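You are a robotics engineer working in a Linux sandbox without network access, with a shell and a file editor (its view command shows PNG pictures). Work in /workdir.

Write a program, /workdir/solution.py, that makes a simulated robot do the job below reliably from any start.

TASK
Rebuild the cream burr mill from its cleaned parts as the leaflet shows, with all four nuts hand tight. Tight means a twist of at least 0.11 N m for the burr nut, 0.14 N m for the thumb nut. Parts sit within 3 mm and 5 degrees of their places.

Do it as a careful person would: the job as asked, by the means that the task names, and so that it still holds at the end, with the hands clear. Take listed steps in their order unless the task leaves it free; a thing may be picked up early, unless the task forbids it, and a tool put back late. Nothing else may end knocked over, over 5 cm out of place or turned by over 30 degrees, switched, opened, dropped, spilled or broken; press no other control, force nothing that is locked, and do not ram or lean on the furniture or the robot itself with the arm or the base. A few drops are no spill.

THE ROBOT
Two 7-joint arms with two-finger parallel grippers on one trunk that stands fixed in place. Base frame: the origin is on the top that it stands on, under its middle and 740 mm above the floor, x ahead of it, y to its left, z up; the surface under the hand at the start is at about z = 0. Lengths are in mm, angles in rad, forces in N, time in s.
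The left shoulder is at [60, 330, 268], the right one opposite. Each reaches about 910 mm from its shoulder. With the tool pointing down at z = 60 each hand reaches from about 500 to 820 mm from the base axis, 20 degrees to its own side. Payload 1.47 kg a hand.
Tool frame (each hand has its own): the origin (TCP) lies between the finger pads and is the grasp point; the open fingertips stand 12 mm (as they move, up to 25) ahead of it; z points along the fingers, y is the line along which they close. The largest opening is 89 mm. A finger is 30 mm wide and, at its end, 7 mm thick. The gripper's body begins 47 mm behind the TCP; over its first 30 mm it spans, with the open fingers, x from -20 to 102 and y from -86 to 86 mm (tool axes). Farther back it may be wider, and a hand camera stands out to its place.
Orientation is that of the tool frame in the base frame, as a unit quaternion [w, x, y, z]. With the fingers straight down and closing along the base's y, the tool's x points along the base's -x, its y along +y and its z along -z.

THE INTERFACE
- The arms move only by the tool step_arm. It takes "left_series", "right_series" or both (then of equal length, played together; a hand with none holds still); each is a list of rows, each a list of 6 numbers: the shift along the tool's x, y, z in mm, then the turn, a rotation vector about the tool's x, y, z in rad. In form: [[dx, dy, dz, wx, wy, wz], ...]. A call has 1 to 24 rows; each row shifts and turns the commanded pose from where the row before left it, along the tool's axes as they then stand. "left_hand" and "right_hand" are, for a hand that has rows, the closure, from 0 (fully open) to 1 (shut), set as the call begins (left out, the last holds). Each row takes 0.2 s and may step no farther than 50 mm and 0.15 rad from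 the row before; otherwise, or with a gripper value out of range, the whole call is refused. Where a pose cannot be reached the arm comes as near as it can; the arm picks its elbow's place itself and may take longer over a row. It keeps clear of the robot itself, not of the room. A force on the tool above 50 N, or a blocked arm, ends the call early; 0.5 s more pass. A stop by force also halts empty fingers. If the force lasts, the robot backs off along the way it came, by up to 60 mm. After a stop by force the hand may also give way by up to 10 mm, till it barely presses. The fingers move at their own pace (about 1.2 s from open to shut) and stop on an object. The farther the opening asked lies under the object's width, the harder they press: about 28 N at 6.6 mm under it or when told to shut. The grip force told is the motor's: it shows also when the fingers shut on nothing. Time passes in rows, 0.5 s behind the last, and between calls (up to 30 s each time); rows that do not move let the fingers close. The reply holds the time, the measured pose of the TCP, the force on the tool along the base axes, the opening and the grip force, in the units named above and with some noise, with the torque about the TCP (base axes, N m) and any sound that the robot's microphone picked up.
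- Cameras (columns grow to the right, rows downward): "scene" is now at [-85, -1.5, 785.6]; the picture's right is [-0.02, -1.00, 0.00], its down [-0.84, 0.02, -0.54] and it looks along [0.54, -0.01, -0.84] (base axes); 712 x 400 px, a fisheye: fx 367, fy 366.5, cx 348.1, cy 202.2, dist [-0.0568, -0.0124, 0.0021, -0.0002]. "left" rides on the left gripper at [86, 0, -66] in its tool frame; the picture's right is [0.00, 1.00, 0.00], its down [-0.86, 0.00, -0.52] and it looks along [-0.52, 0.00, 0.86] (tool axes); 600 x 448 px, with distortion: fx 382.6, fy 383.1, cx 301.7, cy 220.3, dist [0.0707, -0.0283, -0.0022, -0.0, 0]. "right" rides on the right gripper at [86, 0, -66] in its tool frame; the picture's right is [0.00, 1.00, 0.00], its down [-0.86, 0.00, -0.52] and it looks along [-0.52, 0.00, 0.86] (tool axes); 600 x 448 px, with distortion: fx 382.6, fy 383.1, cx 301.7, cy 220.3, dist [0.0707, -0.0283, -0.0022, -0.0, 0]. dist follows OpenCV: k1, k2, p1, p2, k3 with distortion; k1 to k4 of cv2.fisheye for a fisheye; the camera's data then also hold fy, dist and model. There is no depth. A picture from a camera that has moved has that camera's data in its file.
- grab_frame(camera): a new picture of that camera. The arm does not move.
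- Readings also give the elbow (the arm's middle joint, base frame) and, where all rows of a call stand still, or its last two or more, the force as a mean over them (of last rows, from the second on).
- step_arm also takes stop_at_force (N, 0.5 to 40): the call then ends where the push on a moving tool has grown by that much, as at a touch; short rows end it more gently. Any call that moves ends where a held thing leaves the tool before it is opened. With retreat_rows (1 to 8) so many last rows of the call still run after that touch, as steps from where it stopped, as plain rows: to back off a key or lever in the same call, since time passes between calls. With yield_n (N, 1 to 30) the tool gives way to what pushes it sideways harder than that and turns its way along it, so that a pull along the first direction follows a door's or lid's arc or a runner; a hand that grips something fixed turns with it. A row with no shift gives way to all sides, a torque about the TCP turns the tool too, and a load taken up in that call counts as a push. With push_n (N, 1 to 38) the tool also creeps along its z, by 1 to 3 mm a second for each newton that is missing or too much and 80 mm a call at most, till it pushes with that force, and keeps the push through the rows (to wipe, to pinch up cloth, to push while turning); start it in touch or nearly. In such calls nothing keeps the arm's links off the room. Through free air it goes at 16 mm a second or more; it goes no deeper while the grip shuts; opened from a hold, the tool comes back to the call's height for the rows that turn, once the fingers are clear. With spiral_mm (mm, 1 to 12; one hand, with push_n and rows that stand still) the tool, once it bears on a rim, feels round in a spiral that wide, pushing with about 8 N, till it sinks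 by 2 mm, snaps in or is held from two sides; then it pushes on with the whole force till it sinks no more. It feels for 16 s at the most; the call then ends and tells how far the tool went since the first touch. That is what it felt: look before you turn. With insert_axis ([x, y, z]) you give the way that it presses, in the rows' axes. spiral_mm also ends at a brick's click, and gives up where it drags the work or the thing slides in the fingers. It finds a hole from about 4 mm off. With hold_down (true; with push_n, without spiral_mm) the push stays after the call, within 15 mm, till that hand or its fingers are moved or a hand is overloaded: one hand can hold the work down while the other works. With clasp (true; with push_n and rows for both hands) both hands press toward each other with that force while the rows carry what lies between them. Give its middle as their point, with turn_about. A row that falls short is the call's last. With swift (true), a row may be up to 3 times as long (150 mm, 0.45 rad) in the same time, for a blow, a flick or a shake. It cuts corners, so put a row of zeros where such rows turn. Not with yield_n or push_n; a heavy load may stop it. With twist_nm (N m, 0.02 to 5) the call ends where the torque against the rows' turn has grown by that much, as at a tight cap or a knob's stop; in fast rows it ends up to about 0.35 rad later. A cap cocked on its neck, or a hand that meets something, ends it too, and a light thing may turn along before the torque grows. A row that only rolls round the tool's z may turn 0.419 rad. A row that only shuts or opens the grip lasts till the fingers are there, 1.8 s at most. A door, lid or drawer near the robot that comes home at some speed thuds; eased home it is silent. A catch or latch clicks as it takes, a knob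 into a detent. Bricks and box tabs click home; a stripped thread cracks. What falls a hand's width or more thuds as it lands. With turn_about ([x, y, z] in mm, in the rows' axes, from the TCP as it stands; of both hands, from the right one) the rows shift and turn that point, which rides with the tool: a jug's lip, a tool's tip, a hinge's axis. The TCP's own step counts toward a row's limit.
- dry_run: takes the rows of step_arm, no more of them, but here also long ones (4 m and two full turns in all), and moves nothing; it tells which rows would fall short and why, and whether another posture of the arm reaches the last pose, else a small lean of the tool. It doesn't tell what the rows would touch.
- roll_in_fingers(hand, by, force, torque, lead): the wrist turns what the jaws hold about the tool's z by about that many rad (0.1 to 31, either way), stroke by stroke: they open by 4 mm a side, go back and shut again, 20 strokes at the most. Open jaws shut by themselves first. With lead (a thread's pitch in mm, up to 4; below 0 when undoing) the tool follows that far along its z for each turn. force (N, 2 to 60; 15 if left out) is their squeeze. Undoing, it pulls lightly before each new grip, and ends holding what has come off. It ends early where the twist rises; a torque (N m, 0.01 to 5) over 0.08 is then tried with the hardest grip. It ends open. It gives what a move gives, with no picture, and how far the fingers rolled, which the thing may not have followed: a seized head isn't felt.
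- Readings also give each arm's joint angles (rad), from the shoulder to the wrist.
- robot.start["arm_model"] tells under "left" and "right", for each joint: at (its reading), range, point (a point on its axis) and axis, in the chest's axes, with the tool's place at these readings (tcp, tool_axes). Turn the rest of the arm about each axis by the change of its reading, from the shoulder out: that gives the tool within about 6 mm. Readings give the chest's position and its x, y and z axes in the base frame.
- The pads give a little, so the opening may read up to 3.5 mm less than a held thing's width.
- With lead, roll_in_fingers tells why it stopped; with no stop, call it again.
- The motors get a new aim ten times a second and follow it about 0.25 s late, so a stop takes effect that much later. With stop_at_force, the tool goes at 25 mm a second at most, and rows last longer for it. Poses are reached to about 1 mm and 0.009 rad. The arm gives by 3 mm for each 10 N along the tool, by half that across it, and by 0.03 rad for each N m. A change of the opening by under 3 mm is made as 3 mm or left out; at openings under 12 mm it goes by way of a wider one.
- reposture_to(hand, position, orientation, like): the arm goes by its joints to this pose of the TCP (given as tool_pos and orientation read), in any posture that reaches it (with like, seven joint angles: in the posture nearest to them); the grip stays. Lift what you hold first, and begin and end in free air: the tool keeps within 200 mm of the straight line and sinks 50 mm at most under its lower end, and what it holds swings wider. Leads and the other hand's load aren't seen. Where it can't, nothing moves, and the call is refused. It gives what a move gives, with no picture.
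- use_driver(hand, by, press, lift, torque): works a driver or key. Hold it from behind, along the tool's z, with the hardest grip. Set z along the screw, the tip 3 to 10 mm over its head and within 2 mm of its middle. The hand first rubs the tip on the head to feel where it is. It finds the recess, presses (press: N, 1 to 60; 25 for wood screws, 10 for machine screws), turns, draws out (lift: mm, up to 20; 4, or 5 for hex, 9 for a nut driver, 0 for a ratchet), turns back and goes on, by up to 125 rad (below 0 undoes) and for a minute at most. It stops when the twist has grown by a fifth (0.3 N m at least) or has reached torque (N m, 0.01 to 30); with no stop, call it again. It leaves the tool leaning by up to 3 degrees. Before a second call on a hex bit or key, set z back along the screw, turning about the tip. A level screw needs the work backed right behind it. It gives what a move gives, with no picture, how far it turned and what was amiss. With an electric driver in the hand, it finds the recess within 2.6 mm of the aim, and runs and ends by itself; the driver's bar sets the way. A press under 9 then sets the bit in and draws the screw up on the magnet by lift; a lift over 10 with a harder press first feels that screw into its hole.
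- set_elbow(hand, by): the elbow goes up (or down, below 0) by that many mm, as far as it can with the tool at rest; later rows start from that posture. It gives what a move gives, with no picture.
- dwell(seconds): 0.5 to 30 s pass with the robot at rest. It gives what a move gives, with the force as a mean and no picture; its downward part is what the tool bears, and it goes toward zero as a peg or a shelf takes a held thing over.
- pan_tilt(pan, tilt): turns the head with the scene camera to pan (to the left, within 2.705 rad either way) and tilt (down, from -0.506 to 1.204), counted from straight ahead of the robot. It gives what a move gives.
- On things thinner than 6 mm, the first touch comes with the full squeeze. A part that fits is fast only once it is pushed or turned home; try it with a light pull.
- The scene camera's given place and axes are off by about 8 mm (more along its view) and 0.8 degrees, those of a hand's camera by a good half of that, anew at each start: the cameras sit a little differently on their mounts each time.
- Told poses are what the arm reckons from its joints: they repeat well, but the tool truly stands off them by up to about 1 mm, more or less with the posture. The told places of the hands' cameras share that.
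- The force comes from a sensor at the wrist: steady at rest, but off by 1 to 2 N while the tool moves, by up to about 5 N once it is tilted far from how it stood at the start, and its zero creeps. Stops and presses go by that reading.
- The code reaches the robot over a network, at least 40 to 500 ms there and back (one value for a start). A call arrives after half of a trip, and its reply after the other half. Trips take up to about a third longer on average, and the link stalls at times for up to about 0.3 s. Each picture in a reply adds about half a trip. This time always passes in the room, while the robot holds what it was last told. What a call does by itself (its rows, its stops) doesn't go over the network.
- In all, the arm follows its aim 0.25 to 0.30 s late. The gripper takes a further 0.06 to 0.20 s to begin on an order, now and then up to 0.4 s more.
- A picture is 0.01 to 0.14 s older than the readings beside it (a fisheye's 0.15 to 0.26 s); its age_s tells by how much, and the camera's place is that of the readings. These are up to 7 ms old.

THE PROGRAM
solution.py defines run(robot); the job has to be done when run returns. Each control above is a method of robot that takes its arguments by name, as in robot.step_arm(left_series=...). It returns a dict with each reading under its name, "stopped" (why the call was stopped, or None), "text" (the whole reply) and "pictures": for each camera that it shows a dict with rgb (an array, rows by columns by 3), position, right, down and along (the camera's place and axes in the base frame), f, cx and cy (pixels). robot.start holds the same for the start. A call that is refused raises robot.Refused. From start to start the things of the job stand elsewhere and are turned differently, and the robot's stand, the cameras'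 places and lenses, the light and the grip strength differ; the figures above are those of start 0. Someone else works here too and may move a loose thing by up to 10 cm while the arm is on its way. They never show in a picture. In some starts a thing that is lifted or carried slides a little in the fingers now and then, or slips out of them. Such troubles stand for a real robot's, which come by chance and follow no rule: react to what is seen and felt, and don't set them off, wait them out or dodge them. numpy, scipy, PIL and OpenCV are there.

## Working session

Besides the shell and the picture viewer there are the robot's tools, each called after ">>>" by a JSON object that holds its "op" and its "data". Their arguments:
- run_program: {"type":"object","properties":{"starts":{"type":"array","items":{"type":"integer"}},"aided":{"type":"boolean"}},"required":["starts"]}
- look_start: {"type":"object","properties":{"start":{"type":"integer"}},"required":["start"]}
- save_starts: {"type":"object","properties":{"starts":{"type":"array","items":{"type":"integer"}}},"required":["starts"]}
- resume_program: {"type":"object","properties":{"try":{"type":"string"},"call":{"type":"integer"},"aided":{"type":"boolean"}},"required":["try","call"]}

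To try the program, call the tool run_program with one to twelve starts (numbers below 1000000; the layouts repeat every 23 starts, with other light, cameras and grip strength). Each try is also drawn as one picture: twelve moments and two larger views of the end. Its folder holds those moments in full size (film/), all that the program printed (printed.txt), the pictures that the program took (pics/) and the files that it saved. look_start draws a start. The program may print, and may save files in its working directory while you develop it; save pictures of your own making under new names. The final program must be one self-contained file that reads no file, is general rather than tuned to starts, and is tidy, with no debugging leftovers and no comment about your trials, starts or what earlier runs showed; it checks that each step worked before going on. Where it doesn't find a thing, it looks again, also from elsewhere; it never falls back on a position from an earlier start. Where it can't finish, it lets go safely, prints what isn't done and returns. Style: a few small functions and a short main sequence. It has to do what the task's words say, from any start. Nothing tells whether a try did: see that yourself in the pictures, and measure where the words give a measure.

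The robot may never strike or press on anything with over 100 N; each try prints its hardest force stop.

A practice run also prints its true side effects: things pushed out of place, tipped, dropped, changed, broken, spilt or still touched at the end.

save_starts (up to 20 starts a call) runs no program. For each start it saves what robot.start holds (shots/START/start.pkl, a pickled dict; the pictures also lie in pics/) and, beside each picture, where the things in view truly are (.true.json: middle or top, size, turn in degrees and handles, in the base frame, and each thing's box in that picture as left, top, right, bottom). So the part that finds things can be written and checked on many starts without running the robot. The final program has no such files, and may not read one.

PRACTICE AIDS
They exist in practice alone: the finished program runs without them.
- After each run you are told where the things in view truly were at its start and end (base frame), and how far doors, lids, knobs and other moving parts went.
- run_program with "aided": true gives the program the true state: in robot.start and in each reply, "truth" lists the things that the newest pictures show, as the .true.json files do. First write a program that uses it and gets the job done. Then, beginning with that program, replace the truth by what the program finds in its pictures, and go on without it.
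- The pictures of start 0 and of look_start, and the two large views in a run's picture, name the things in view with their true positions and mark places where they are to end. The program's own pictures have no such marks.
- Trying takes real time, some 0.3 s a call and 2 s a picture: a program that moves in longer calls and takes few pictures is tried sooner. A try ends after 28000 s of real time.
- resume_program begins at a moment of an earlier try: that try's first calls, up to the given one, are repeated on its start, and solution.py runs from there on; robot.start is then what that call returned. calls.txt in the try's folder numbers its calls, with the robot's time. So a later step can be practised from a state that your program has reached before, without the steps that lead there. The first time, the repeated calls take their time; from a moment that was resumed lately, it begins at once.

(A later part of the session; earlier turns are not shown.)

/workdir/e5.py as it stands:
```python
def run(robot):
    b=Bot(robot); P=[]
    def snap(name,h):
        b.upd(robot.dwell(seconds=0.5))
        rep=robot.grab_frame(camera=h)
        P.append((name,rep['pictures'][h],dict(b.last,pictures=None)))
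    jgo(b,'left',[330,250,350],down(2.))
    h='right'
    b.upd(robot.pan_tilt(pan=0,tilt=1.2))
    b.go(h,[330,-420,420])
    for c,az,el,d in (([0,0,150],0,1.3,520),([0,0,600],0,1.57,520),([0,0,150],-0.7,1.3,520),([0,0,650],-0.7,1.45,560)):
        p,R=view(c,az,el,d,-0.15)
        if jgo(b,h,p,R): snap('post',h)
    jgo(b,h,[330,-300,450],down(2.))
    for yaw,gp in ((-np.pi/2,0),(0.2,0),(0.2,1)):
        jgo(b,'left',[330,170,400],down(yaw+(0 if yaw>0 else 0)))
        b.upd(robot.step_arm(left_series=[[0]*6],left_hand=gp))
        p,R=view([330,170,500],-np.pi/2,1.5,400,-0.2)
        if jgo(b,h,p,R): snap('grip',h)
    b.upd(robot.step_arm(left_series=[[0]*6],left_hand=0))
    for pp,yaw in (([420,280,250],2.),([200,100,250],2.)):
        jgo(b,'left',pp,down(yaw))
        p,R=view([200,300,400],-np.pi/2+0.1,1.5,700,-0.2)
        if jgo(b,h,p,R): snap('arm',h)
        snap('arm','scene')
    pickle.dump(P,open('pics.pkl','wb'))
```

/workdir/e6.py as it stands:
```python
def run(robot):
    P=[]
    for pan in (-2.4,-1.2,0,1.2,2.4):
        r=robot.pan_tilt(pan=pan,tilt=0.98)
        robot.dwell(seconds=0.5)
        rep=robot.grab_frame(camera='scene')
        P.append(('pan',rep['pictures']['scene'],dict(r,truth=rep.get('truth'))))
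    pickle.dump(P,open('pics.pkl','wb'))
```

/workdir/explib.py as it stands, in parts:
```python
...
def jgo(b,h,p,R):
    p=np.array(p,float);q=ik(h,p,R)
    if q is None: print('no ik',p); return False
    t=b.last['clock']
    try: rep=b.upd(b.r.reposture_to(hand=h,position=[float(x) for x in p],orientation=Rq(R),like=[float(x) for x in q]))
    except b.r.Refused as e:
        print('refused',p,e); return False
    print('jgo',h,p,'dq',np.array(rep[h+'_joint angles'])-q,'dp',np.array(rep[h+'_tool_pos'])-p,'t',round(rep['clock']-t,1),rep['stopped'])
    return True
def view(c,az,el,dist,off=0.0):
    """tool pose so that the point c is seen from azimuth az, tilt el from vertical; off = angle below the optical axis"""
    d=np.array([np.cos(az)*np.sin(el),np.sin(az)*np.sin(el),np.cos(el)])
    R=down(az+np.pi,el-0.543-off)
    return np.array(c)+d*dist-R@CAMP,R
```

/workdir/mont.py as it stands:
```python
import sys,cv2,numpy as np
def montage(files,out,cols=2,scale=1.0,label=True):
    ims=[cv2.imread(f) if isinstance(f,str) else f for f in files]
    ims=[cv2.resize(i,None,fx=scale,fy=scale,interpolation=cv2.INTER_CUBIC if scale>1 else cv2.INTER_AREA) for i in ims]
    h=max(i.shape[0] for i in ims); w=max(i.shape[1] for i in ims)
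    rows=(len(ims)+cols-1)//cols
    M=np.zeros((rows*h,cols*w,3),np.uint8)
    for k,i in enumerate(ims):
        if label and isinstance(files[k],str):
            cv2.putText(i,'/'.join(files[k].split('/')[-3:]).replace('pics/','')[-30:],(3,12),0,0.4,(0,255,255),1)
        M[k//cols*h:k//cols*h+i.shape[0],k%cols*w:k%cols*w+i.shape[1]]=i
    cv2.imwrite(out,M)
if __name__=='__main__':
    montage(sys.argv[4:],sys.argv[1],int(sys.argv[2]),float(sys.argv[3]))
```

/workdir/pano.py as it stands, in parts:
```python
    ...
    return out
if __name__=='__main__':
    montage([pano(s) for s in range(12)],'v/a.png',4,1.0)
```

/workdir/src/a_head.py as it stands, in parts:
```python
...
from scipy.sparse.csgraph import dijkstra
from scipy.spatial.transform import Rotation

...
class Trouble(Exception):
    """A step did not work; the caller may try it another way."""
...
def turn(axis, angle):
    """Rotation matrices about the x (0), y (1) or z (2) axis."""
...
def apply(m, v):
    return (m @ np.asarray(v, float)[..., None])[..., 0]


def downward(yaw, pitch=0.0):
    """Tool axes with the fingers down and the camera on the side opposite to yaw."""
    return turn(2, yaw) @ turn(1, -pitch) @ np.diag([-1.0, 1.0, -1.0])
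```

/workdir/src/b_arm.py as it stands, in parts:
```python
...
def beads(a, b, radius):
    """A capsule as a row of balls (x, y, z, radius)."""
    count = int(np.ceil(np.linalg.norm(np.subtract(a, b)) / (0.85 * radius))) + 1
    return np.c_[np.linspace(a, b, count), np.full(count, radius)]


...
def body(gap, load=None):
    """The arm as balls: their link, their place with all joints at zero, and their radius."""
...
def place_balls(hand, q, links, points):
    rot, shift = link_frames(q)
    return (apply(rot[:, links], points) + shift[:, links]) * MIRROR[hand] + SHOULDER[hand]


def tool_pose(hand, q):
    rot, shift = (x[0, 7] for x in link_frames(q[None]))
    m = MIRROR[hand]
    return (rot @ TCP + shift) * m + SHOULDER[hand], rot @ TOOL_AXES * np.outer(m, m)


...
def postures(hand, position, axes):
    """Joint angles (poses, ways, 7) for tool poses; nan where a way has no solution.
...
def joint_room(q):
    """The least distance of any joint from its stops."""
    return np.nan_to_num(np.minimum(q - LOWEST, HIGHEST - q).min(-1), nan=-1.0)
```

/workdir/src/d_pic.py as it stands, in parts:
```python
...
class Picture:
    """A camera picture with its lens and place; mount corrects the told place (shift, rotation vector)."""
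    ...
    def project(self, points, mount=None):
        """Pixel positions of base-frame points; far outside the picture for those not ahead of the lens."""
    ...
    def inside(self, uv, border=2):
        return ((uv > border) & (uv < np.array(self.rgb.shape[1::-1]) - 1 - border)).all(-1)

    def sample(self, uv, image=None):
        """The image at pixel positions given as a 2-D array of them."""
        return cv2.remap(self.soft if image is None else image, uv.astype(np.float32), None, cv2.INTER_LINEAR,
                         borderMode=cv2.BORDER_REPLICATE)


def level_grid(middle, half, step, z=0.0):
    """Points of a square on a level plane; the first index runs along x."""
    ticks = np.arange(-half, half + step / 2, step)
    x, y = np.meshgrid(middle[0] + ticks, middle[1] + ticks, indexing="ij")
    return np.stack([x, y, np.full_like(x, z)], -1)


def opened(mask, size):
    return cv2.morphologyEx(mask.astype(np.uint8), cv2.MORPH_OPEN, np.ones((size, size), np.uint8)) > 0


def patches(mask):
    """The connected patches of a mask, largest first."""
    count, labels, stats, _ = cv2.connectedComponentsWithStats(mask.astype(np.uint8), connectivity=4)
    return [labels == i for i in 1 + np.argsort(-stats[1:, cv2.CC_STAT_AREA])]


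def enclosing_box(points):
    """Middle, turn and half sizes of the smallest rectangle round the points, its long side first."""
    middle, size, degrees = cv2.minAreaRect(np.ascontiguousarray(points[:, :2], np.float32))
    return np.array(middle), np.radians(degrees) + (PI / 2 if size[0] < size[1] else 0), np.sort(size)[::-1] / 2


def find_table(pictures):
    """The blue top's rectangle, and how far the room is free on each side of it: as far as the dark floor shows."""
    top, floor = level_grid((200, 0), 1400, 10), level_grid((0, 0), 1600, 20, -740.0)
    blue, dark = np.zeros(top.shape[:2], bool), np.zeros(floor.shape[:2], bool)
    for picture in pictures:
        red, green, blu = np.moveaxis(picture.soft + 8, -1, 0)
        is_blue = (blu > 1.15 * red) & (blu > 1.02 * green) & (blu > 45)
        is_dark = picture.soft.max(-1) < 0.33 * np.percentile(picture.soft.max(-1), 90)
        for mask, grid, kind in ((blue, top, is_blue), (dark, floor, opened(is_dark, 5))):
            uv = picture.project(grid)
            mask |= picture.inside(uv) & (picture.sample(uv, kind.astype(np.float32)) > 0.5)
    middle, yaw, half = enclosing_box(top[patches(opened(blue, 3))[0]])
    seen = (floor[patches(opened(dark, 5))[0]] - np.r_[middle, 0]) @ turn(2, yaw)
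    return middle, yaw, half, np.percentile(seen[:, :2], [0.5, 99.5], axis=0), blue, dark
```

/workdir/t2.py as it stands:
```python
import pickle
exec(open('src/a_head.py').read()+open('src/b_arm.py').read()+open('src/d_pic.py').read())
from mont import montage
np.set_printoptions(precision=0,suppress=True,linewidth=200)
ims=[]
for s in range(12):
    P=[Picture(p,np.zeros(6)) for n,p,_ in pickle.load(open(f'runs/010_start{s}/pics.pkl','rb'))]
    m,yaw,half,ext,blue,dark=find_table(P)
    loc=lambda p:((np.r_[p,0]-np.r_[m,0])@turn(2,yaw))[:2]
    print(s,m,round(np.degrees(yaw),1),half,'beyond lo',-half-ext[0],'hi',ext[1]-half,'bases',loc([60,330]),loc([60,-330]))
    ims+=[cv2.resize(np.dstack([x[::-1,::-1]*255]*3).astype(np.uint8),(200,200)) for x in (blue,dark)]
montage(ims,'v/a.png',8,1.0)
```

View /workdir/v/a.png

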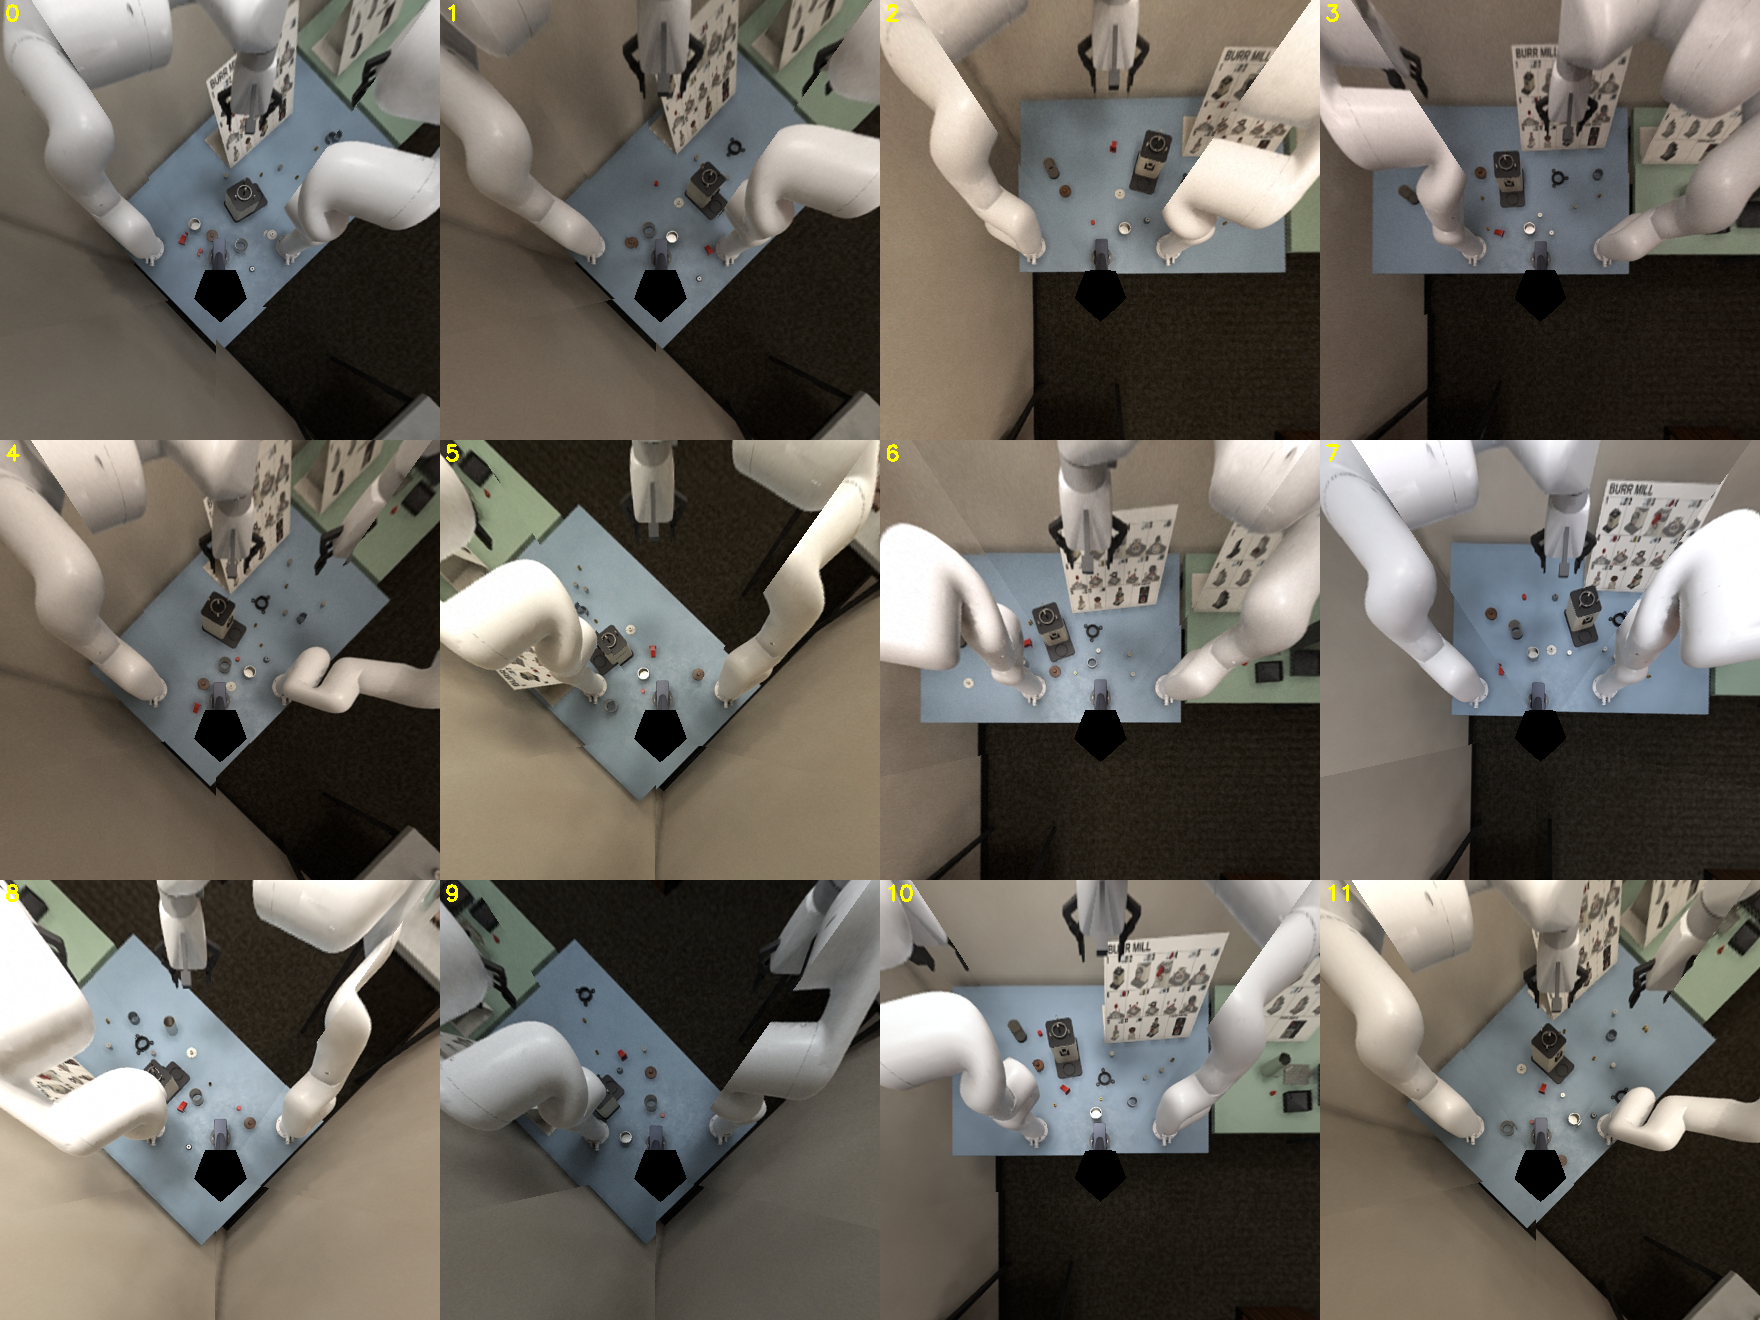

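```bash
cd /workdir; cat > t3.py <<'EOF'
import pickle
exec(open('src/a_head.py').read()+open('src/b_arm.py').read()+open('src/d_pic.py').read())
np.set_printoptions(precision=2,suppress=True,linewidth=200)
for s in range(12):
    P=[Picture(p,np.zeros(6)) for n,p,_ in pickle.load(open(f'runs/010_start{s}/pics.pkl','rb'))]
    out=[]
    for p in P:
        uv=p.project(level_grid((60,0),140,10));ok=p.inside(uv)
        c=np.median(p.sample(uv)[ok],0);out.append(c.astype(int))
    print(s,*out)
EOF
python3 t3.py
```

```text
0 [-9223372036854775808 -9223372036854775808 -9223372036854775808] [104 116 127] [101 112 123] [105 117 129] [-9223372036854775808 -9223372036854775808 -9223372036854775808]
1 [-9223372036854775808 -9223372036854775808 -9223372036854775808] [ 94 101 105] [88 94 98] [86 92 97] [-9223372036854775808 -9223372036854775808 -9223372036854775808]
2 [-9223372036854775808 -9223372036854775808 -9223372036854775808] [132 140 141] [127 134 136] [129 136 139] [-9223372036854775808 -9223372036854775808 -9223372036854775808]
3 [-9223372036854775808 -9223372036854775808 -9223372036854775808] [104 110 118] [104 110 118] [110 116 124] [-9223372036854775808 -9223372036854775808 -9223372036854775808]
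4 [-9223372036854775808 -9223372036854775808 -9223372036854775808] [119 125 127] [112 117 120] [108 111 113] [-9223372036854775808 -9223372036854775808 -9223372036854775808]
5 [-9223372036854775808 -9223372036854775808 -9223372036854775808] [144 155 156] [140 150 150] [142 152 151] [-9223372036854775808 -9223372036854775808 -9223372036854775808]
6 [-9223372036854775808 -9223372036854775808 -9223372036854775808] [142 153 162] [146 157 167] [166 178 188] [-9223372036854775808 -9223372036854775808 -9223372036854775808]
7 [-9223372036854775808 -9223372036854775808 -9223372036854775808] [143 161 181] [129 146 164] [119 136 153] [-9223372036854775808 -9223372036854775808 -9223372036854775808]
8 [-9223372036854775808 -9223372036854775808 -9223372036854775808] [161 172 180] [154 166 173] [165 180 189] [-9223372036854775808 -9223372036854775808 -9223372036854775808]
9 [-9223372036854775808 -9223372036854775808 -9223372036854775808] [ 98 112 125] [ 95 109 122] [ 94 108 120] [-9223372036854775808 -9223372036854775808 -9223372036854775808]
10 [-9223372036854775808 -9223372036854775808 -9223372036854775808] [145 158 170] [150 163 175] [155 169 181] [-9223372036854775808 -9223372036854775808 -9223372036854775808]
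11 [-9223372036854775808 -9223372036854775808 -9223372036854775808] [138 146 149] [129 138 140] [126 136 139] [-9223372036854775808 -9223372036854775808 -9223372036854775808]
numpy/_core/fromnumeric.py:3860: RuntimeWarning: Mean of empty slice.
  return _methods._mean(a, axis=axis, dtype=dtype,
numpy/_core/_methods.py:136: RuntimeWarning: invalid value encountered in divide
  ret = um.true_divide(
/workdir/t3.py:9: RuntimeWarning: invalid value encountered in cast
  c=np.median(p.sample(uv)[ok],0);out.append(c.astype(int))
```

```bash
cd /workdir; cat > t3.py <<'EOF'
import pickle,warnings
warnings.simplefilter('ignore')
exec(open('src/a_head.py').read()+open('src/b_arm.py').read()+open('src/d_pic.py').read())
from mont import montage
np.set_printoptions(precision=2,suppress=True,linewidth=200)
ims=[]
for s in range(12):
    P=[Picture(p,np.zeros(6)) for n,p,_ in pickle.load(open(f'runs/010_start{s}/pics.pkl','rb'))]
    G=level_grid((200,0),1100,8)
    st=[]
    for p in P:
        uv=p.project(G);c=np.log(p.sample(uv)+8);c[~p.inside(uv)]=np.nan;st.append(c)
    c=np.nanmedian(st,0)
    b=c[...,2]-c[...,0];g=c[...,1]-(c[...,2]+c[...,0])/2
    im=np.dstack([128+b*400,128+g*800,128-b*400]);im=np.nan_to_num(im).clip(0,255).astype(np.uint8)[::-1,::-1]
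    ims.append(np.ascontiguousarray(im))
montage(ims,'v/b.png',4,1.0)
EOF
python3 t3.py && echo ok
```

```text
ok
```

View /workdir/v/b.png

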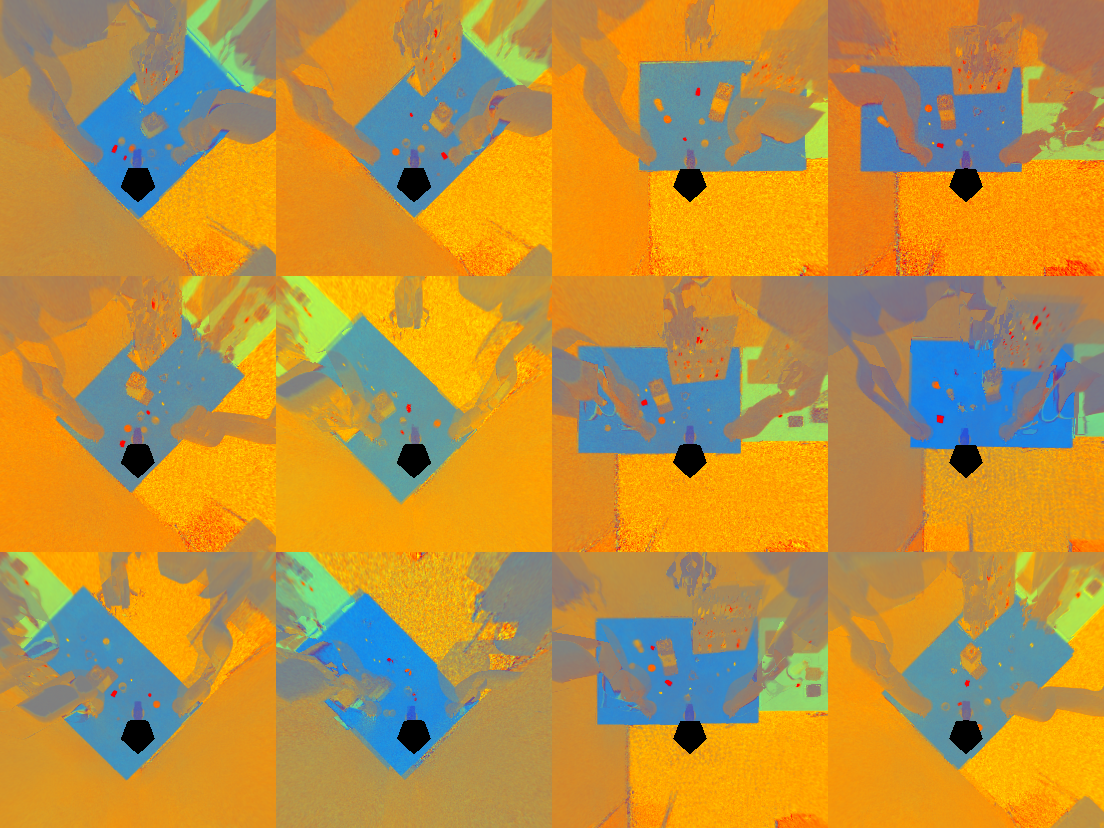

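```bash
cd /workdir; python3 - <<'EOF'
s=open('src/d_pic.py').read()
i=s.index('def find_table')
s=s[:i]+'''def tint(rgb):
    """Blueness and greenness: what is left of a colour without its brightness."""
    red, green, blue = np.moveaxis(np.log(rgb + 8.0), -1, 0)
    return np.stack([blue - red, green - (red + blue) / 2], -1)


def table_tint(tints):
    """The tint of the table, the bluest of the large things in view."""
    return np.median(tints[tints[:, 0] >= np.percentile(tints[:, 0], 60)], 0)


def find_table(pictures):
    """The table's rectangle, and how far the room is free beyond it: as far as the dark floor shows."""
    top, floor = level_grid((200, 0), 1400, 10), level_grid((0, 0), 1600, 20, -740.0)
    ahead = [p.sample(uv, tint(p.soft))[p.inside(uv)] for p in pictures for uv in [p.project(level_grid((220, 0), 200, 10))]]
    colour = table_tint(np.vstack(ahead))
    blue, dark = np.zeros(top.shape[:2], bool), np.zeros(floor.shape[:2], bool)
    for picture in pictures:
        light = picture.soft.max(-1) / np.percentile(picture.soft.max(-1), 90)
        is_blue = (np.abs(tint(picture.soft) - colour) < (0.11, 0.045)).all(-1) & (light > 0.2)
        for mask, grid, kind in ((blue, top, is_blue), (dark, floor, opened(light < 0.25, 5))):
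            uv = picture.project(grid)
            mask |= picture.inside(uv) & (picture.sample(uv, kind.astype(np.float32)) > 0.5)
    pieces = patches(opened(blue, 4))
    middle, yaw, half = enclosing_box(top[np.any([p for p in pieces if p.sum() > 0.06 * pieces[0].sum()], 0)])
    seen = (floor[patches(opened(dark, 5))[0]] - np.r_[middle, 0]) @ turn(2, yaw)
    return middle, yaw, half, np.percentile(seen[:, :2], [0.5, 99.5], axis=0), blue, dark


'''
open('src/d_pic.py','w').write(s)
EOF
sed -i 's#v/a.png#v/c.png#' t2.py; python3 t2.py
```

```text
0 [ 338. -170.] 134.2 [673. 440.] beyond lo [  576. -1034.] hi [ 170. 1803.] bases [ 552. -149.] [ 79. 311.]
1 [ 340. -160.] 135.0 [665. 431.] beyond lo [  424. -1011.] hi [ 184. 1789.] bases [ 544. -148.] [ 78. 318.]
2 [ 380. -245.] 90.0 [665. 440.] beyond lo [ 690. -780.] hi [ 160. 1540.] bases [575. 320.] [-85. 320.]
3 [360. 210.] 90.0 [640. 420.] beyond lo [1170. -560.] hi [ 210. 1540.] bases [120. 300.] [-540.  300.]
4 [346. -87.] 135.5 [666. 433.] beyond lo [1133. -521.] hi [ 215. 1770.] bases [497. -97.] [ 34. 374.]
5 [175. 417.] 46.1 [718. 601.] beyond lo [ 192. 1697.] hi [  173. -1614.] bases [-142.   23.] [-618. -435.]
6 [315. 255.] 90.0 [645. 425.] beyond lo [1210. -620.] hi [ 220. 1490.] bases [ 75. 255.] [-585.  255.]
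7 [ 369. -198.] 89.0 [665. 440.] beyond lo [ 755. -728.] hi [ 207. 1520.] bases [523. 318.] [-137.  307.]
8 [265. 275.] 45.0 [672. 438.] beyond lo [ -90. 1450.] hi [  247. -1322.] bases [-106.  184.] [-573. -283.]
9 [257. 277.] 45.7 [679. 453.] beyond lo [ 214. 1707.] hi [  234. -1290.] bases [-100.  178.] [-572. -284.]
10 [365. 110.] 90.0 [650. 425.] beyond lo [1060. -550.] hi [ 600. 1540.] bases [220. 305.] [-440.  305.]
11 [670.  25.] 135.0 [817. 753.] beyond lo [   -0. -1612.] hi [ 177. 1752.] bases [647. 216.] [180. 682.]
```

View /workdir/v/c.png

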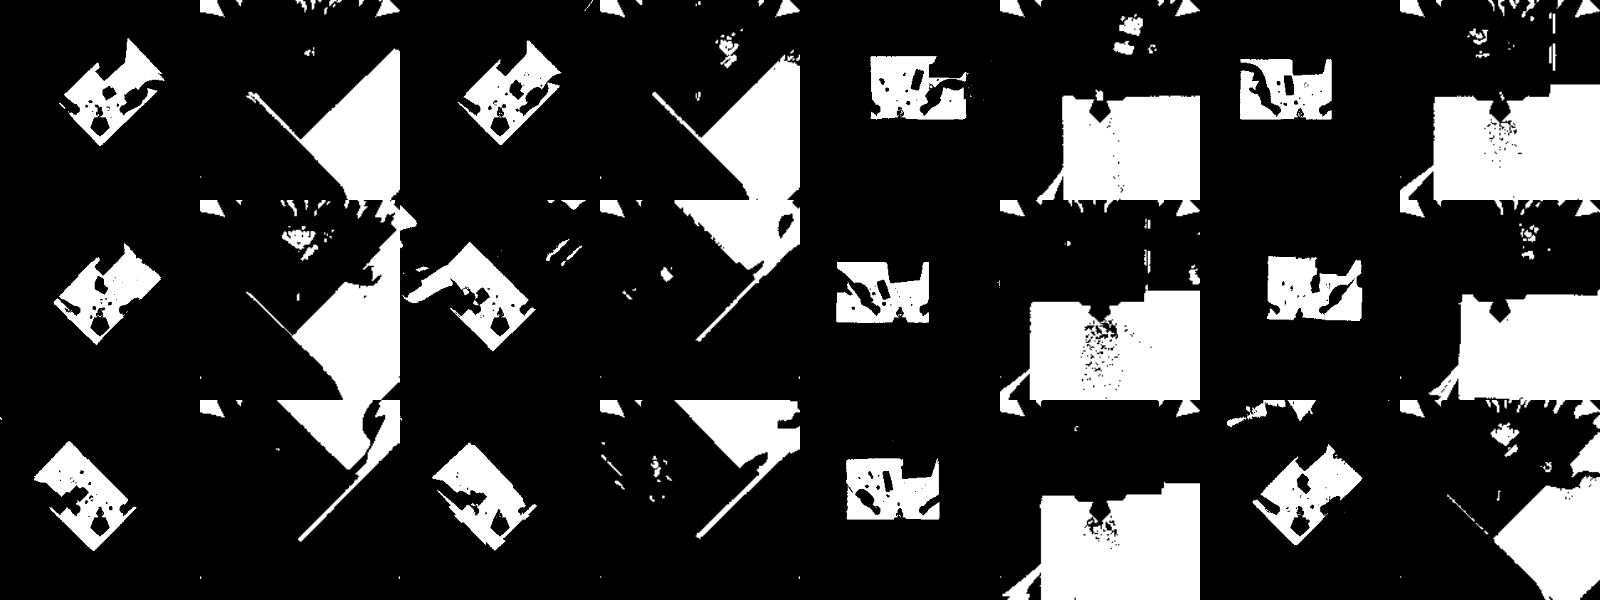

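```bash
cd /workdir; python3 - <<'EOF'
s=open('src/d_pic.py').read()
i=s.index('def find_table')
s=s[:i]+'''def mostly(pictures, masks, grid):
    """The grid points that lie in the mask in most of the pictures that show them."""
    votes = np.zeros(grid.shape[:2])
    for picture, mask in zip(pictures, masks):
        uv = picture.project(grid)
        votes += picture.inside(uv) * (picture.sample(uv, mask.astype(np.float32)) - 0.5)
    return votes > 0


def find_table(pictures):
    """The table's middle, turn and half sizes, and points of the dark floor that shows round it."""
    top, floor = level_grid((200, 0), 1400, 10), level_grid((0, 0), 1600, 20, -740.0)
    tints, lights = [tint(p.soft) for p in pictures], [p.soft.max(-1) for p in pictures]
    ahead = [p.project(level_grid((220, 0), 200, 10)) for p in pictures]
    colour = table_tint(np.vstack([p.sample(uv, t)[p.inside(uv)] for p, uv, t in zip(pictures, ahead, tints)]))
    blue = [(np.abs(t - colour) < (0.11, 0.045)).all(-1) & (v > 30) & (v < 235) for t, v in zip(tints, lights)]
    pieces = patches(opened(mostly(pictures, blue, top), 4))
    table = top[np.any([p for p in pieces if p.sum() > 0.15 * pieces[0].sum()], 0)]
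    dark = mostly(pictures, [v < 0.25 * np.percentile(v, 90) for v in lights], floor)
    return *enclosing_box(table), floor[opened(dark, 15) & patches(dark)[0]]


'''
open('src/d_pic.py','w').write(s)
EOF
cat > src/e_room.py <<'EOF'
# ---------------------------------------------------------------- the room and the ways through it

def block(middle, yaw, half, top, corner=0.0):
    """Something that stands on the table: a rectangle with round corners, up to a height."""
    return [*middle[:2], yaw, half[0] - corner, half[1] - corner, corner, top]


def block_distance(points, blocks):
    x, y, yaw, half_x, half_y, corner, top = np.array(blocks, float).reshape(-1, 7).T
    dx, dy = points[..., 0, None] - x, points[..., 1, None] - y
    along = np.abs(dx * np.cos(yaw) + dy * np.sin(yaw)) - half_x
    across = np.abs(dy * np.cos(yaw) - dx * np.sin(yaw)) - half_y
    beside = np.hypot(np.maximum(along, 0), np.maximum(across, 0)) - corner
    return np.hypot(np.maximum(beside, 0), np.maximum(points[..., 2, None] - top, 0)).min(-1, initial=1e3)


class Room:
    """The table and the walls.  Beside the table all below TALL counts as taken."""
    TALL = 300.0

    def __init__(self, pictures):
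        middle, self.yaw, self.half, floor = find_table(pictures)
        self.middle = np.r_[middle, 0]
        bases, floor = self.local(np.array(list(SHOULDER.values()))), self.local(floor)
        free = np.vstack([self.half - 10, 10 - self.half, bases + 200, bases - 200, floor.clip(-2e3, 2e3)])
        beyond = np.abs(free) > self.half + 140
        free -= 60 * np.sign(free) * (beyond & (np.arange(len(free)) >= 6)[:, None])
        self.low, self.high = free.min(0), free.max(0)

    def local(self, points):
        return ((points - self.middle) @ turn(2, self.yaw))[..., :2]

    def inside_edge(self, points):
        return (self.half - np.abs(self.local(points))).min(-1)

    def inside_walls(self, points):
        return np.minimum(self.local(points) - self.low, self.high - self.local(points)).min(-1)


@dataclass
class Space:
    """Tells how far an arm in given postures keeps from the room, the things in it and the robot."""
    hand: str
    shape: tuple
    room: Room
    robot_balls: np.ndarray
    blocks: list
    arm_blocks: list = field(default_factory=list)  # these only the arm has to avoid, not the hand

    def clearance(self, q, hand_low=False):
        links, points, radius = self.shape
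        balls = place_balls(self.hand, q, links, points)
        out, links, radius = balls[:, links >= 2], links[links >= 2], radius[links >= 2]
        height = out[..., 2]
        robot = cdist(out.reshape(-1, 3), self.robot_balls[:, :3]) - self.robot_balls[:, 3]
        gaps = [self.room.inside_walls(out), robot.min(-1).reshape(height.shape), block_distance(out, self.blocks),
                np.where(links < 7, block_distance(out, self.arm_blocks), 1e3),
                np.where(links > 2, np.maximum(self.room.inside_edge(out) + 90, height - Room.TALL), 1e3),
                np.where((links == 7) & hand_low, 1e3, height)]
        return np.minimum((np.min(gaps, 0) - radius).min(1), self.self_clearance(balls))

    def self_clearance(self, balls):
        links, _, radius = self.shape
        apart = links[:, None] - links[None]
        i, j = np.nonzero((apart >= 4) | (apart == 3) & (links[:, None] == 7))
        return (np.linalg.norm(balls[:, i] - balls[:, j], axis=-1) - radius[i] - radius[j]).min(1) + 8

    def is_free(self, a, b, margin):
        """Whether the straight way between two postures keeps the margin; near its ends, as much as they do."""
        steps = np.linspace(0, 1, 3 + int(joint_distance(a, b) / 0.04))
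        clear = self.clearance(a + steps[:, None] * (b - a))
        ramp = 60 * joint_distance(a, b)
        needed = np.minimum(clear[0] - 3 + ramp * steps, clear[-1] - 3 + ramp * (1 - steps))
        return bool((clear >= np.minimum(needed, margin)).all())

    def route(self, start, goal, rng, margin=25.0):
        """Postures from start to goal with free straight ways between them; the hand tilts only if it must."""
        if self.is_free(start, goal, margin):
            return [start, goal]
        for spread in (0.0, 0.0, 0.25, 0.5, 0.8, 1.0):
            via = start + rng.random((250, 1)) * (goal - start)
            shift = rng.normal(size=(250, 3)) * (0.5, 0.4, 0.4)
            via[:, [0, 1, 3]] += shift
            via[:, 5] -= shift[:, 1] + shift[:, 2]
            via += spread * (rng.normal(size=via.shape) + rng.random((250, 1)) * (REST - via))
            via = via[joint_room(via) > 0.1]
            nodes = np.vstack([start, goal, via[self.clearance(via) > margin + 5][:120]])
            cost, proven = joint_distance(nodes[:, None], nodes[None]) + 0.2, set()
            for _ in range(150):
                lengths, before = dijkstra(cost, indices=1, return_predecessors=True)
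                if np.isinf(lengths[0]):
                    break
                path = [0]
                while path[-1] != 1:
                    path.append(before[path[-1]])
                for i, j in zip(path, path[1:]):
                    if (i, j) not in proven and not self.is_free(nodes[i], nodes[j], margin):
                        cost[i, j] = cost[j, i] = 0
                        break
                    proven.add((i, j))
                else:
                    return list(nodes[path])
        raise Trouble("no free way for the arm")


REST = np.array([0.0, 0.0, 0.0, 0.3, 0.0, 0.9, 0.0])  # upright over its base, out of the other arm's way


def joint_distance(a, b):
    return np.linalg.norm((a - b) * (1.0, 1.0, 0.8, 0.8, 0.5, 0.5, 0.2), axis=-1)


EOF
sed -i 's/^from scipy.spatial.transform/from scipy.spatial.distance import cdist\nfrom scipy.spatial.transform/' src/a_head.py
cat > lib.py <<'EOF'
import glob,pickle,warnings,time,sys,json
exec(compile(''.join(open(f).read() for f in sorted(glob.glob('src/[a-z]_*.py'))),'all.py','exec'))
open('all.py','w').write(''.join(open(f).read() for f in sorted(glob.glob('src/[a-z]_*.py'))))
from mont import montage
np.set_printoptions(precision=1,suppress=True,linewidth=200)
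EOF
cat > t2.py <<'EOF'
from lib import *
for s in range(12):
    P=[Picture(p,np.zeros(6)) for n,p,_ in pickle.load(open(f'runs/010_start{s}/pics.pkl','rb'))]
    t=time.time();r=Room(P)
    print(s,r.middle,round(np.degrees(r.yaw),1),r.half,'beyond lo',-r.half-r.low,'hi',r.high-r.half,round(time.time()-t,1))
EOF
python3 t2.py
```

```text
0 [ 322.7 -162.4    0. ] 133.9 [655.6 434.6] beyond lo [373.5 -10. ] hi [ 139.3 1505.4] 0.2
1 [ 337.5 -162.5    0. ] 135.0 [657.6 427.8] beyond lo [300.6 -10. ] hi [ 159.2 1512.2] 0.2
2 [ 385. -255.    0.] 90.0 [655. 435.] beyond lo [630. -10.] hi [ 140. 1490.] 0.2
3 [355. 205.   0.] 90.0 [635. 415.] beyond lo [1110.  -10.] hi [ 140. 1480.] 0.2
4 [341.7 -85.4   0. ] 135.7 [649.5 421.7] beyond lo [176.5 -10. ] hi [ 148.7 1518.3] 0.2
5 [250. 260.   0.] 45.0 [643.5 424.3] beyond lo [ 108.1 1290.6] hi [152.1 -10. ] 0.2
6 [320. 255.   0.] 90.0 [645. 420.] beyond lo [1150.  -10.] hi [ 140. 1440.] 0.2
7 [ 365. -195.    0.] 90.0 [645. 425.] beyond lo [140. -10.] hi [ 130. 1420.] 0.2
8 [262.5 272.5   0. ] 45.0 [668.2 431.3] beyond lo [ 101.  1283.5] hi [166.3 -10. ] 0.2
9 [250. 265.   0.] 45.0 [625.8 427.8] beyond lo [ 129.3 1361.3] hi [237. -10.] 0.2
10 [360. 105.   0.] 90.0 [635. 420.] beyond lo [1010.  -10.] hi [ 140. 1480.] 0.1
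11 [341.3 -89.9   0. ] 135.5 [668.3 436.5] beyond lo [159. -10.] hi [ 155.7 1503.5] 0.2
```

```bash
cd /workdir; python3 - <<'EOF'
s=open('src/e_room.py').read()
i=s.index('        free = np.vstack');j=s.index('    def local')
s=s[:i]+'''        self.low, self.high = (
            sign * np.where((sign * floor > self.half + 500).sum(0) > 100, self.half + 400,
                            np.maximum(self.half - 10, (sign * bases).max(0) + 215)) for sign in (-1, 1))

'''+s[j:]
s=s.replace('"""The table and the walls.  Beside the table all below TALL counts as taken."""','"""The table, with a wall on each side where no floor shows.  Beside it all below TALL counts as taken."""')
open('src/e_room.py','w').write(s)
EOF
python3 t2.py
cat > src/f_bot.py <<'EOF'
# ---------------------------------------------------------------- the robot

class Bot:
    """The robot's controls, its newest readings and what is known of the things round it."""

    def __init__(self, robot):
        self.robot, self.now, self.rng = robot, dict(robot.start), np.random.default_rng(0)
        self.mount = {camera: np.zeros(6) for camera in (*HANDS, "scene")}
        self.load = dict.fromkeys(HANDS)
        self.room, self.things, self.mill = None, [], None
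        self.fixed = []

    def call(self, control, **arguments):
        try:
            reply = getattr(self.robot, control)(**arguments)
        except self.robot.Refused as refusal:
            raise Trouble(f"{control} was refused: {refusal}") from None
        if control != "dry_run":
            self.now.update(reply)
        return reply

    def look(self, camera):
        return Picture(self.call("grab_frame", camera=camera)["pictures"][camera], self.mount[camera])

    def pose(self, hand):
        w, x, y, z = self.now[f"{hand}_orientation"]
        return np.array(self.now[f"{hand}_tool_pos"]), Rotation.from_quat([x, y, z, w]).as_matrix()

    def joints(self, hand):
        return np.array(self.now[f"{hand}_joint angles"])

    def gap(self, hand):
        return self.now[f"{hand}_finger_gap"]

    def rows(self, hand, position, axes=None, step=30.0):
        here, now = self.pose(hand)
        spin = np.zeros(3) if axes is None else Rotation.from_matrix(now.T @ axes).as_rotvec()
        count = int(np.ceil(max(np.linalg.norm(position - here) / step, np.linalg.norm(spin) / 0.12, 1)))
        stand = now @ Rotation.from_rotvec(np.outer(np.arange(count), spin / count)).as_matrix()
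        return [np.r_[(position - here) @ axes / count, spin / count].tolist() for axes in stand]

    def slide(self, hand, position, axes=None, step=30.0, **options):
        """Moves the tool along a straight line; returns why it stopped early, if it did."""
        rows = self.rows(hand, position, axes, step)
        for first in range(0, len(rows), 24):
            stopped = self.call("step_arm", **{f"{hand}_series": rows[first:first + 24]}, **options)["stopped"]
            if stopped:
                return stopped
        return None

    def settle(self, hand, position, axes, within=0.25):
        """Brings the tool, in free air, exactly to a pose."""
        for _ in range(4):
            here, now = self.pose(hand)
            if np.linalg.norm(here - position) < within and np.abs(now - axes).max() < 0.004:
                break
            if self.slide(hand, position, axes):
                raise Trouble("the hand met something")

    def grip(self, hand, gap):
        self.call("step_arm", **{f"{hand}_series": [[0.0] * 6], f"{hand}_hand": float(np.clip(1 - gap / 89, 0, 1))})

    def space(self, hand, gap=None, load=None, without=None, parked=False):
        other = other_hand(hand)
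        links, points, radius = body(self.gap(other))
        posture = self.rest(other) if parked else self.joints(other)
        robot = [np.c_[place_balls(other, posture[None], links, points)[0], radius]] + [beads(*c) for c in POST_CAPSULES]
        blocks = self.fixed + [b for thing in self.things if thing is not without for b in thing.blocks()]
        return Space(hand, body(self.gap(hand) if gap is None else gap, self.load[hand] if load is None else load),
                     self.room, np.vstack(robot), blocks, without.blocks() if without else [])

    def rest(self, hand):
        toward = (self.room.middle - SHOULDER[hand]) * MIRROR[hand]
        return np.r_[np.arctan2(toward[1], toward[0]), REST[1:]]

    def travel(self, hand, goal):
        """Takes the arm to a posture, in stretches so short that it keeps to the planned way."""
        path = self.space(hand).route(self.joints(hand), goal, self.rng)
        for a, b in zip(path, path[1:]):
            count = int(np.ceil(joint_distance(a, b) / 0.7))
            for q in np.linspace(a, b, count + 1)[1:]:
                position, axes = tool_pose(hand, q)
                reply = self.call("reposture_to", hand=hand, position=position.tolist(), like=q.tolist(),
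                                  orientation=np.roll(Rotation.from_matrix(axes).as_quat(), 1).tolist())
                if reply["stopped"]:
                    raise Trouble(f"the arm was stopped: {reply['stopped']}")

    def park(self, hand):
        if joint_distance(self.joints(hand), self.rest(hand)) > 0.4:
            self.travel(hand, self.rest(hand))


def other_hand(hand):
    return HANDS[hand == "left"]


def best_posture(space, positions, axes, near, penalty=0.0, margin=6.0):
    """Picks among ways to go through a few poses (options by poses): its cost, its index and the first posture."""
    options, poses = positions.shape[:2]
    axes = np.broadcast_to(axes, (options, poses, 3, 3))
    q = postures(space.hand, positions, axes).reshape(options, poses, -1, 7).swapaxes(1, 2)
    stops = joint_room(q).min(-1)
    usable = (stops > 0.07) & (np.nan_to_num(np.abs(np.diff(q, axis=2)), nan=9).max((2, 3), initial=0) < 0.9)
    odd = np.abs(q[..., 2]).max(-1) + np.abs(q[..., 4]).max(-1) + 2 * np.maximum(0.4 - q[..., 5], 0).max(-1)
    cost = odd + 0.25 * joint_distance(q[:, :, 0], near) + 2 * np.maximum(0.3 - stops, 0) + np.reshape(penalty, (-1, 1))
    cost += 3 * np.maximum(0.85 - q[..., 3], 0).max(-1)
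    order = np.argsort(np.where(usable, cost, np.inf), axis=None)[:usable.sum()]
    best = (np.inf, None, None)
    for batch in np.split(order, np.arange(100, len(order), 100)):
        option, way = np.unravel_index(batch, cost.shape)
        if not len(batch) or cost[option[0], way[0]] > best[0]:
            break
        clear = space.clearance(q[option, way].reshape(-1, 7), hand_low=True).reshape(-1, poses).min(1)
        total = np.where(clear >= margin, cost[option, way] + 0.06 * np.maximum(margin + 22 - clear, 0), np.inf)
        k = np.argmin(total)
        if total[k] < best[0]:
            best = (total[k], option[k], q[option[k], way[k], 0])
    return best


EOF
```

```text
0 [ 322.7 -162.4    0. ] 133.9 [655.6 434.6] beyond lo [-10. -10.] hi [ 96.3 400. ] 0.1
1 [ 337.5 -162.5    0. ] 135.0 [657.6 427.8] beyond lo [-10. -10.] hi [101.9 400. ] 0.1
2 [ 385. -255.    0.] 90.0 [655. 435.] beyond lo [400. -10.] hi [145. 400.] 0.1
3 [355. 205.   0.] 90.0 [635. 415.] beyond lo [400. -10.] hi [-10. 400.] 0.1
4 [341.7 -85.4   0. ] 135.7 [649.5 421.7] beyond lo [-10. -10.] hi [ 57.4 400. ] 0.1
5 [250. 260.   0.] 45.0 [643.5 424.3] beyond lo [123.1 400. ] hi [-10. -10.] 0.1
6 [320. 255.   0.] 90.0 [645. 420.] beyond lo [400. -10.] hi [-10. 400.] 0.1
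7 [ 365. -195.    0.] 90.0 [645. 425.] beyond lo [-10. -10.] hi [ 95. 400.] 0.2
8 [262.5 272.5   0. ] 45.0 [668.2 431.3] beyond lo [116. 400.] hi [-10. -10.] 0.1
9 [250. 265.   0.] 45.0 [625.8 427.8] beyond lo [144.3 400. ] hi [-10. -10.] 0.1
10 [360. 105.   0.] 90.0 [635. 420.] beyond lo [400. -10.] hi [-10. 400.] 0.2
11 [341.3 -89.9   0. ] 135.5 [668.3 436.5] beyond lo [-10. -10.] hi [ 41.7 400. ] 0.1
```

```bash
cd /workdir; python3 - <<'EOF'
s=open('src/e_room.py').read()
s=s.replace("np.where((links == 7) & hand_low, 1e3, height)]","np.where((links == 2) | (links == 7) & hand_low, 1e3, height - self.room.unknown)]")
s=s.replace("        self.middle = np.r_[middle, 0]\n","        self.middle = np.r_[middle, 0]\n        self.unknown = 270.0  # things up to this height may stand anywhere until they have been found\n")
open('src/e_room.py','w').write(s)
EOF
cat > src/h_survey.py <<'EOF'
# ---------------------------------------------------------------- looking over the table

EYE, EYE_TILT = np.array([86.0, 0.0, -66.0]), 0.543  # the hand camera in the tool frame


def look_round(bot):
    pictures = []
    for pan in (-2.4, -1.2, 0.0, 1.2, 2.4):
        bot.call("pan_tilt", pan=pan, tilt=0.98)
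        bot.call("dwell", seconds=0.5)
        pictures.append(bot.look("scene"))
    return pictures


def views_from_above(bot, cells, height=430.0):
    """Few hand-camera postures, looking straight down, that together show these points of the table."""
    options = []
    for hand in HANDS:
        eyes = level_grid(SHOULDER[hand] + bot.rng.uniform(-40, 40, 3), 700, 80, height).reshape(-1, 3)
        eyes = eyes[bot.room.inside_edge(eyes) > 40]
        yaw = np.arctan2(*(eyes - SHOULDER[hand]).T[1::-1]) + PI
        axes = downward(yaw, -EYE_TILT)
        q = postures(hand, eyes - apply(axes, EYE), axes)[:, ::len(SWINGS)]
        q = q[np.arange(len(q)), np.nan_to_num(np.abs(q[..., [2, 4]]).sum(-1), nan=9).argmin(1)]
        good = np.nonzero(joint_room(q) > 0.15)[0]
        for k in good[bot.space(hand, parked=True).clearance(q[good]) > 25]:
            x, y, _ = ((cells - eyes[k]) @ turn(2, yaw[k])).T / height
            options.append((hand, q[k], (np.abs(y) < 0.66) & (x < 0.48) & (x > -0.28)))
    views, unseen = [], np.ones(len(cells), bool)
    while options:
        hand, q, shown = max(options, key=lambda o: (o[2] & unseen).sum())
        if (shown & unseen).sum() < 1 + 0.004 * len(cells):
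            break
        views.append((hand, q))
        unseen &= ~shown
    return sorted(views, key=lambda v: (v[0], v[1][0]))


def photograph(bot, cells):
    pictures = []
    for hand, q in views_from_above(bot, cells):
        bot.park(other_hand(hand))
        bot.travel(hand, q)
        pictures.append(bot.look(hand))
    return pictures


def table_cells(room, step=30):
    """Points of the table within the arms' reach."""
    cells = level_grid(room.middle, 800, step).reshape(-1, 3)
    near = np.min([np.linalg.norm((cells - s)[:, :2], axis=1) for s in SHOULDER.values()], 0)
    return cells[(room.inside_edge(cells) > 10) & (near < 760) & (near > 60)]


EOF
cat > build.sh <<'EOF'
#!/bin/bash
cat src/[a-z]_*.py $@ > solution.py
python3 -m py_compile solution.py
EOF
chmod +x build.sh
cat > x1.py <<'EOF'
import pickle,time
np.set_printoptions(precision=2,suppress=True,linewidth=200)
def run(robot):
    bot=Bot(robot);P=[];T=[]
    look=bot.look
    def lk(c):
        p=look(c);P.append((c,p.data,{k:v for k,v in bot.now.items() if k not in('pictures','text')}));return p
    bot.look=lk
    try:
        bot.room=Room(look_round(bot))
        for _ in range(2): photograph(bot,table_cells(bot.room))
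        for h in HANDS: bot.park(h)
        for pan in (-0.7,0.7):
            bot.call('pan_tilt',pan=pan,tilt=1.1);bot.call('dwell',seconds=0.5);bot.look('scene')
        bot.call('pan_tilt',pan=0.5,tilt=0.0);bot.call('dwell',seconds=0.5);bot.look('scene')
    except Trouble as e: print('TROUBLE',e)
    print(len(P))
    pickle.dump(P,open('pics.pkl','wb'))
EOF
cat > t4.py <<'EOF'
from lib import *
class Fake:
    class Refused(Exception): pass
    def __init__(s,k):
        s.start=pickle.load(open(f'shots/{k}/start.pkl','rb'));s.n=0
    def reposture_to(s,hand,position,orientation,like):
        s.n+=1;return {'stopped':None,hand+'_tool_pos':position,hand+'_orientation':orientation,hand+'_joint angles':like}
if __name__=='__main__':
  for k in range(12):
    bot=Bot(Fake(k));bot.room=Room([Picture(p,np.zeros(6)) for n,p,_ in pickle.load(open(f'runs/010_start{k}/pics.pkl','rb'))])
    bot.look=lambda c:None
    t=time.time()
    print(k,[bot.space(h).clearance(bot.joints(h)[None]) for h in HANDS],end=' ')
    try: print(len(photograph(bot,table_cells(bot.room))),bot.robot.n,round(time.time()-t,1))
    except Trouble as e: print(e)
EOF
python3 t4.py
```

```text
0 [array([22.6]), array([74.8])] no free way for the arm
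1 [array([103.2]), array([71.])] 10 34 3.4
2 [array([47.4]), array([33.4])] 12 35 0.2
3 [array([23.6]), array([18.6])] 12 33 0.2
4 [array([11.]), array([71.1])] 13 33 2.8
5 [array([93.8]), array([40.9])] 11 36 2.7
6 [array([68.4]), array([99.5])] 13 33 0.2
7 [array([19.8]), array([11.1])] 12 35 0.5
8 [array([118.8]), array([12.])] 12 35 2.3
9 [array([51.9]), array([22.6])] 11 34 0.8
10 [array([69.9]), array([96.3])] 12 27 0.1
11 [array([16.7]), array([62.4])] 14 40 2.5
```

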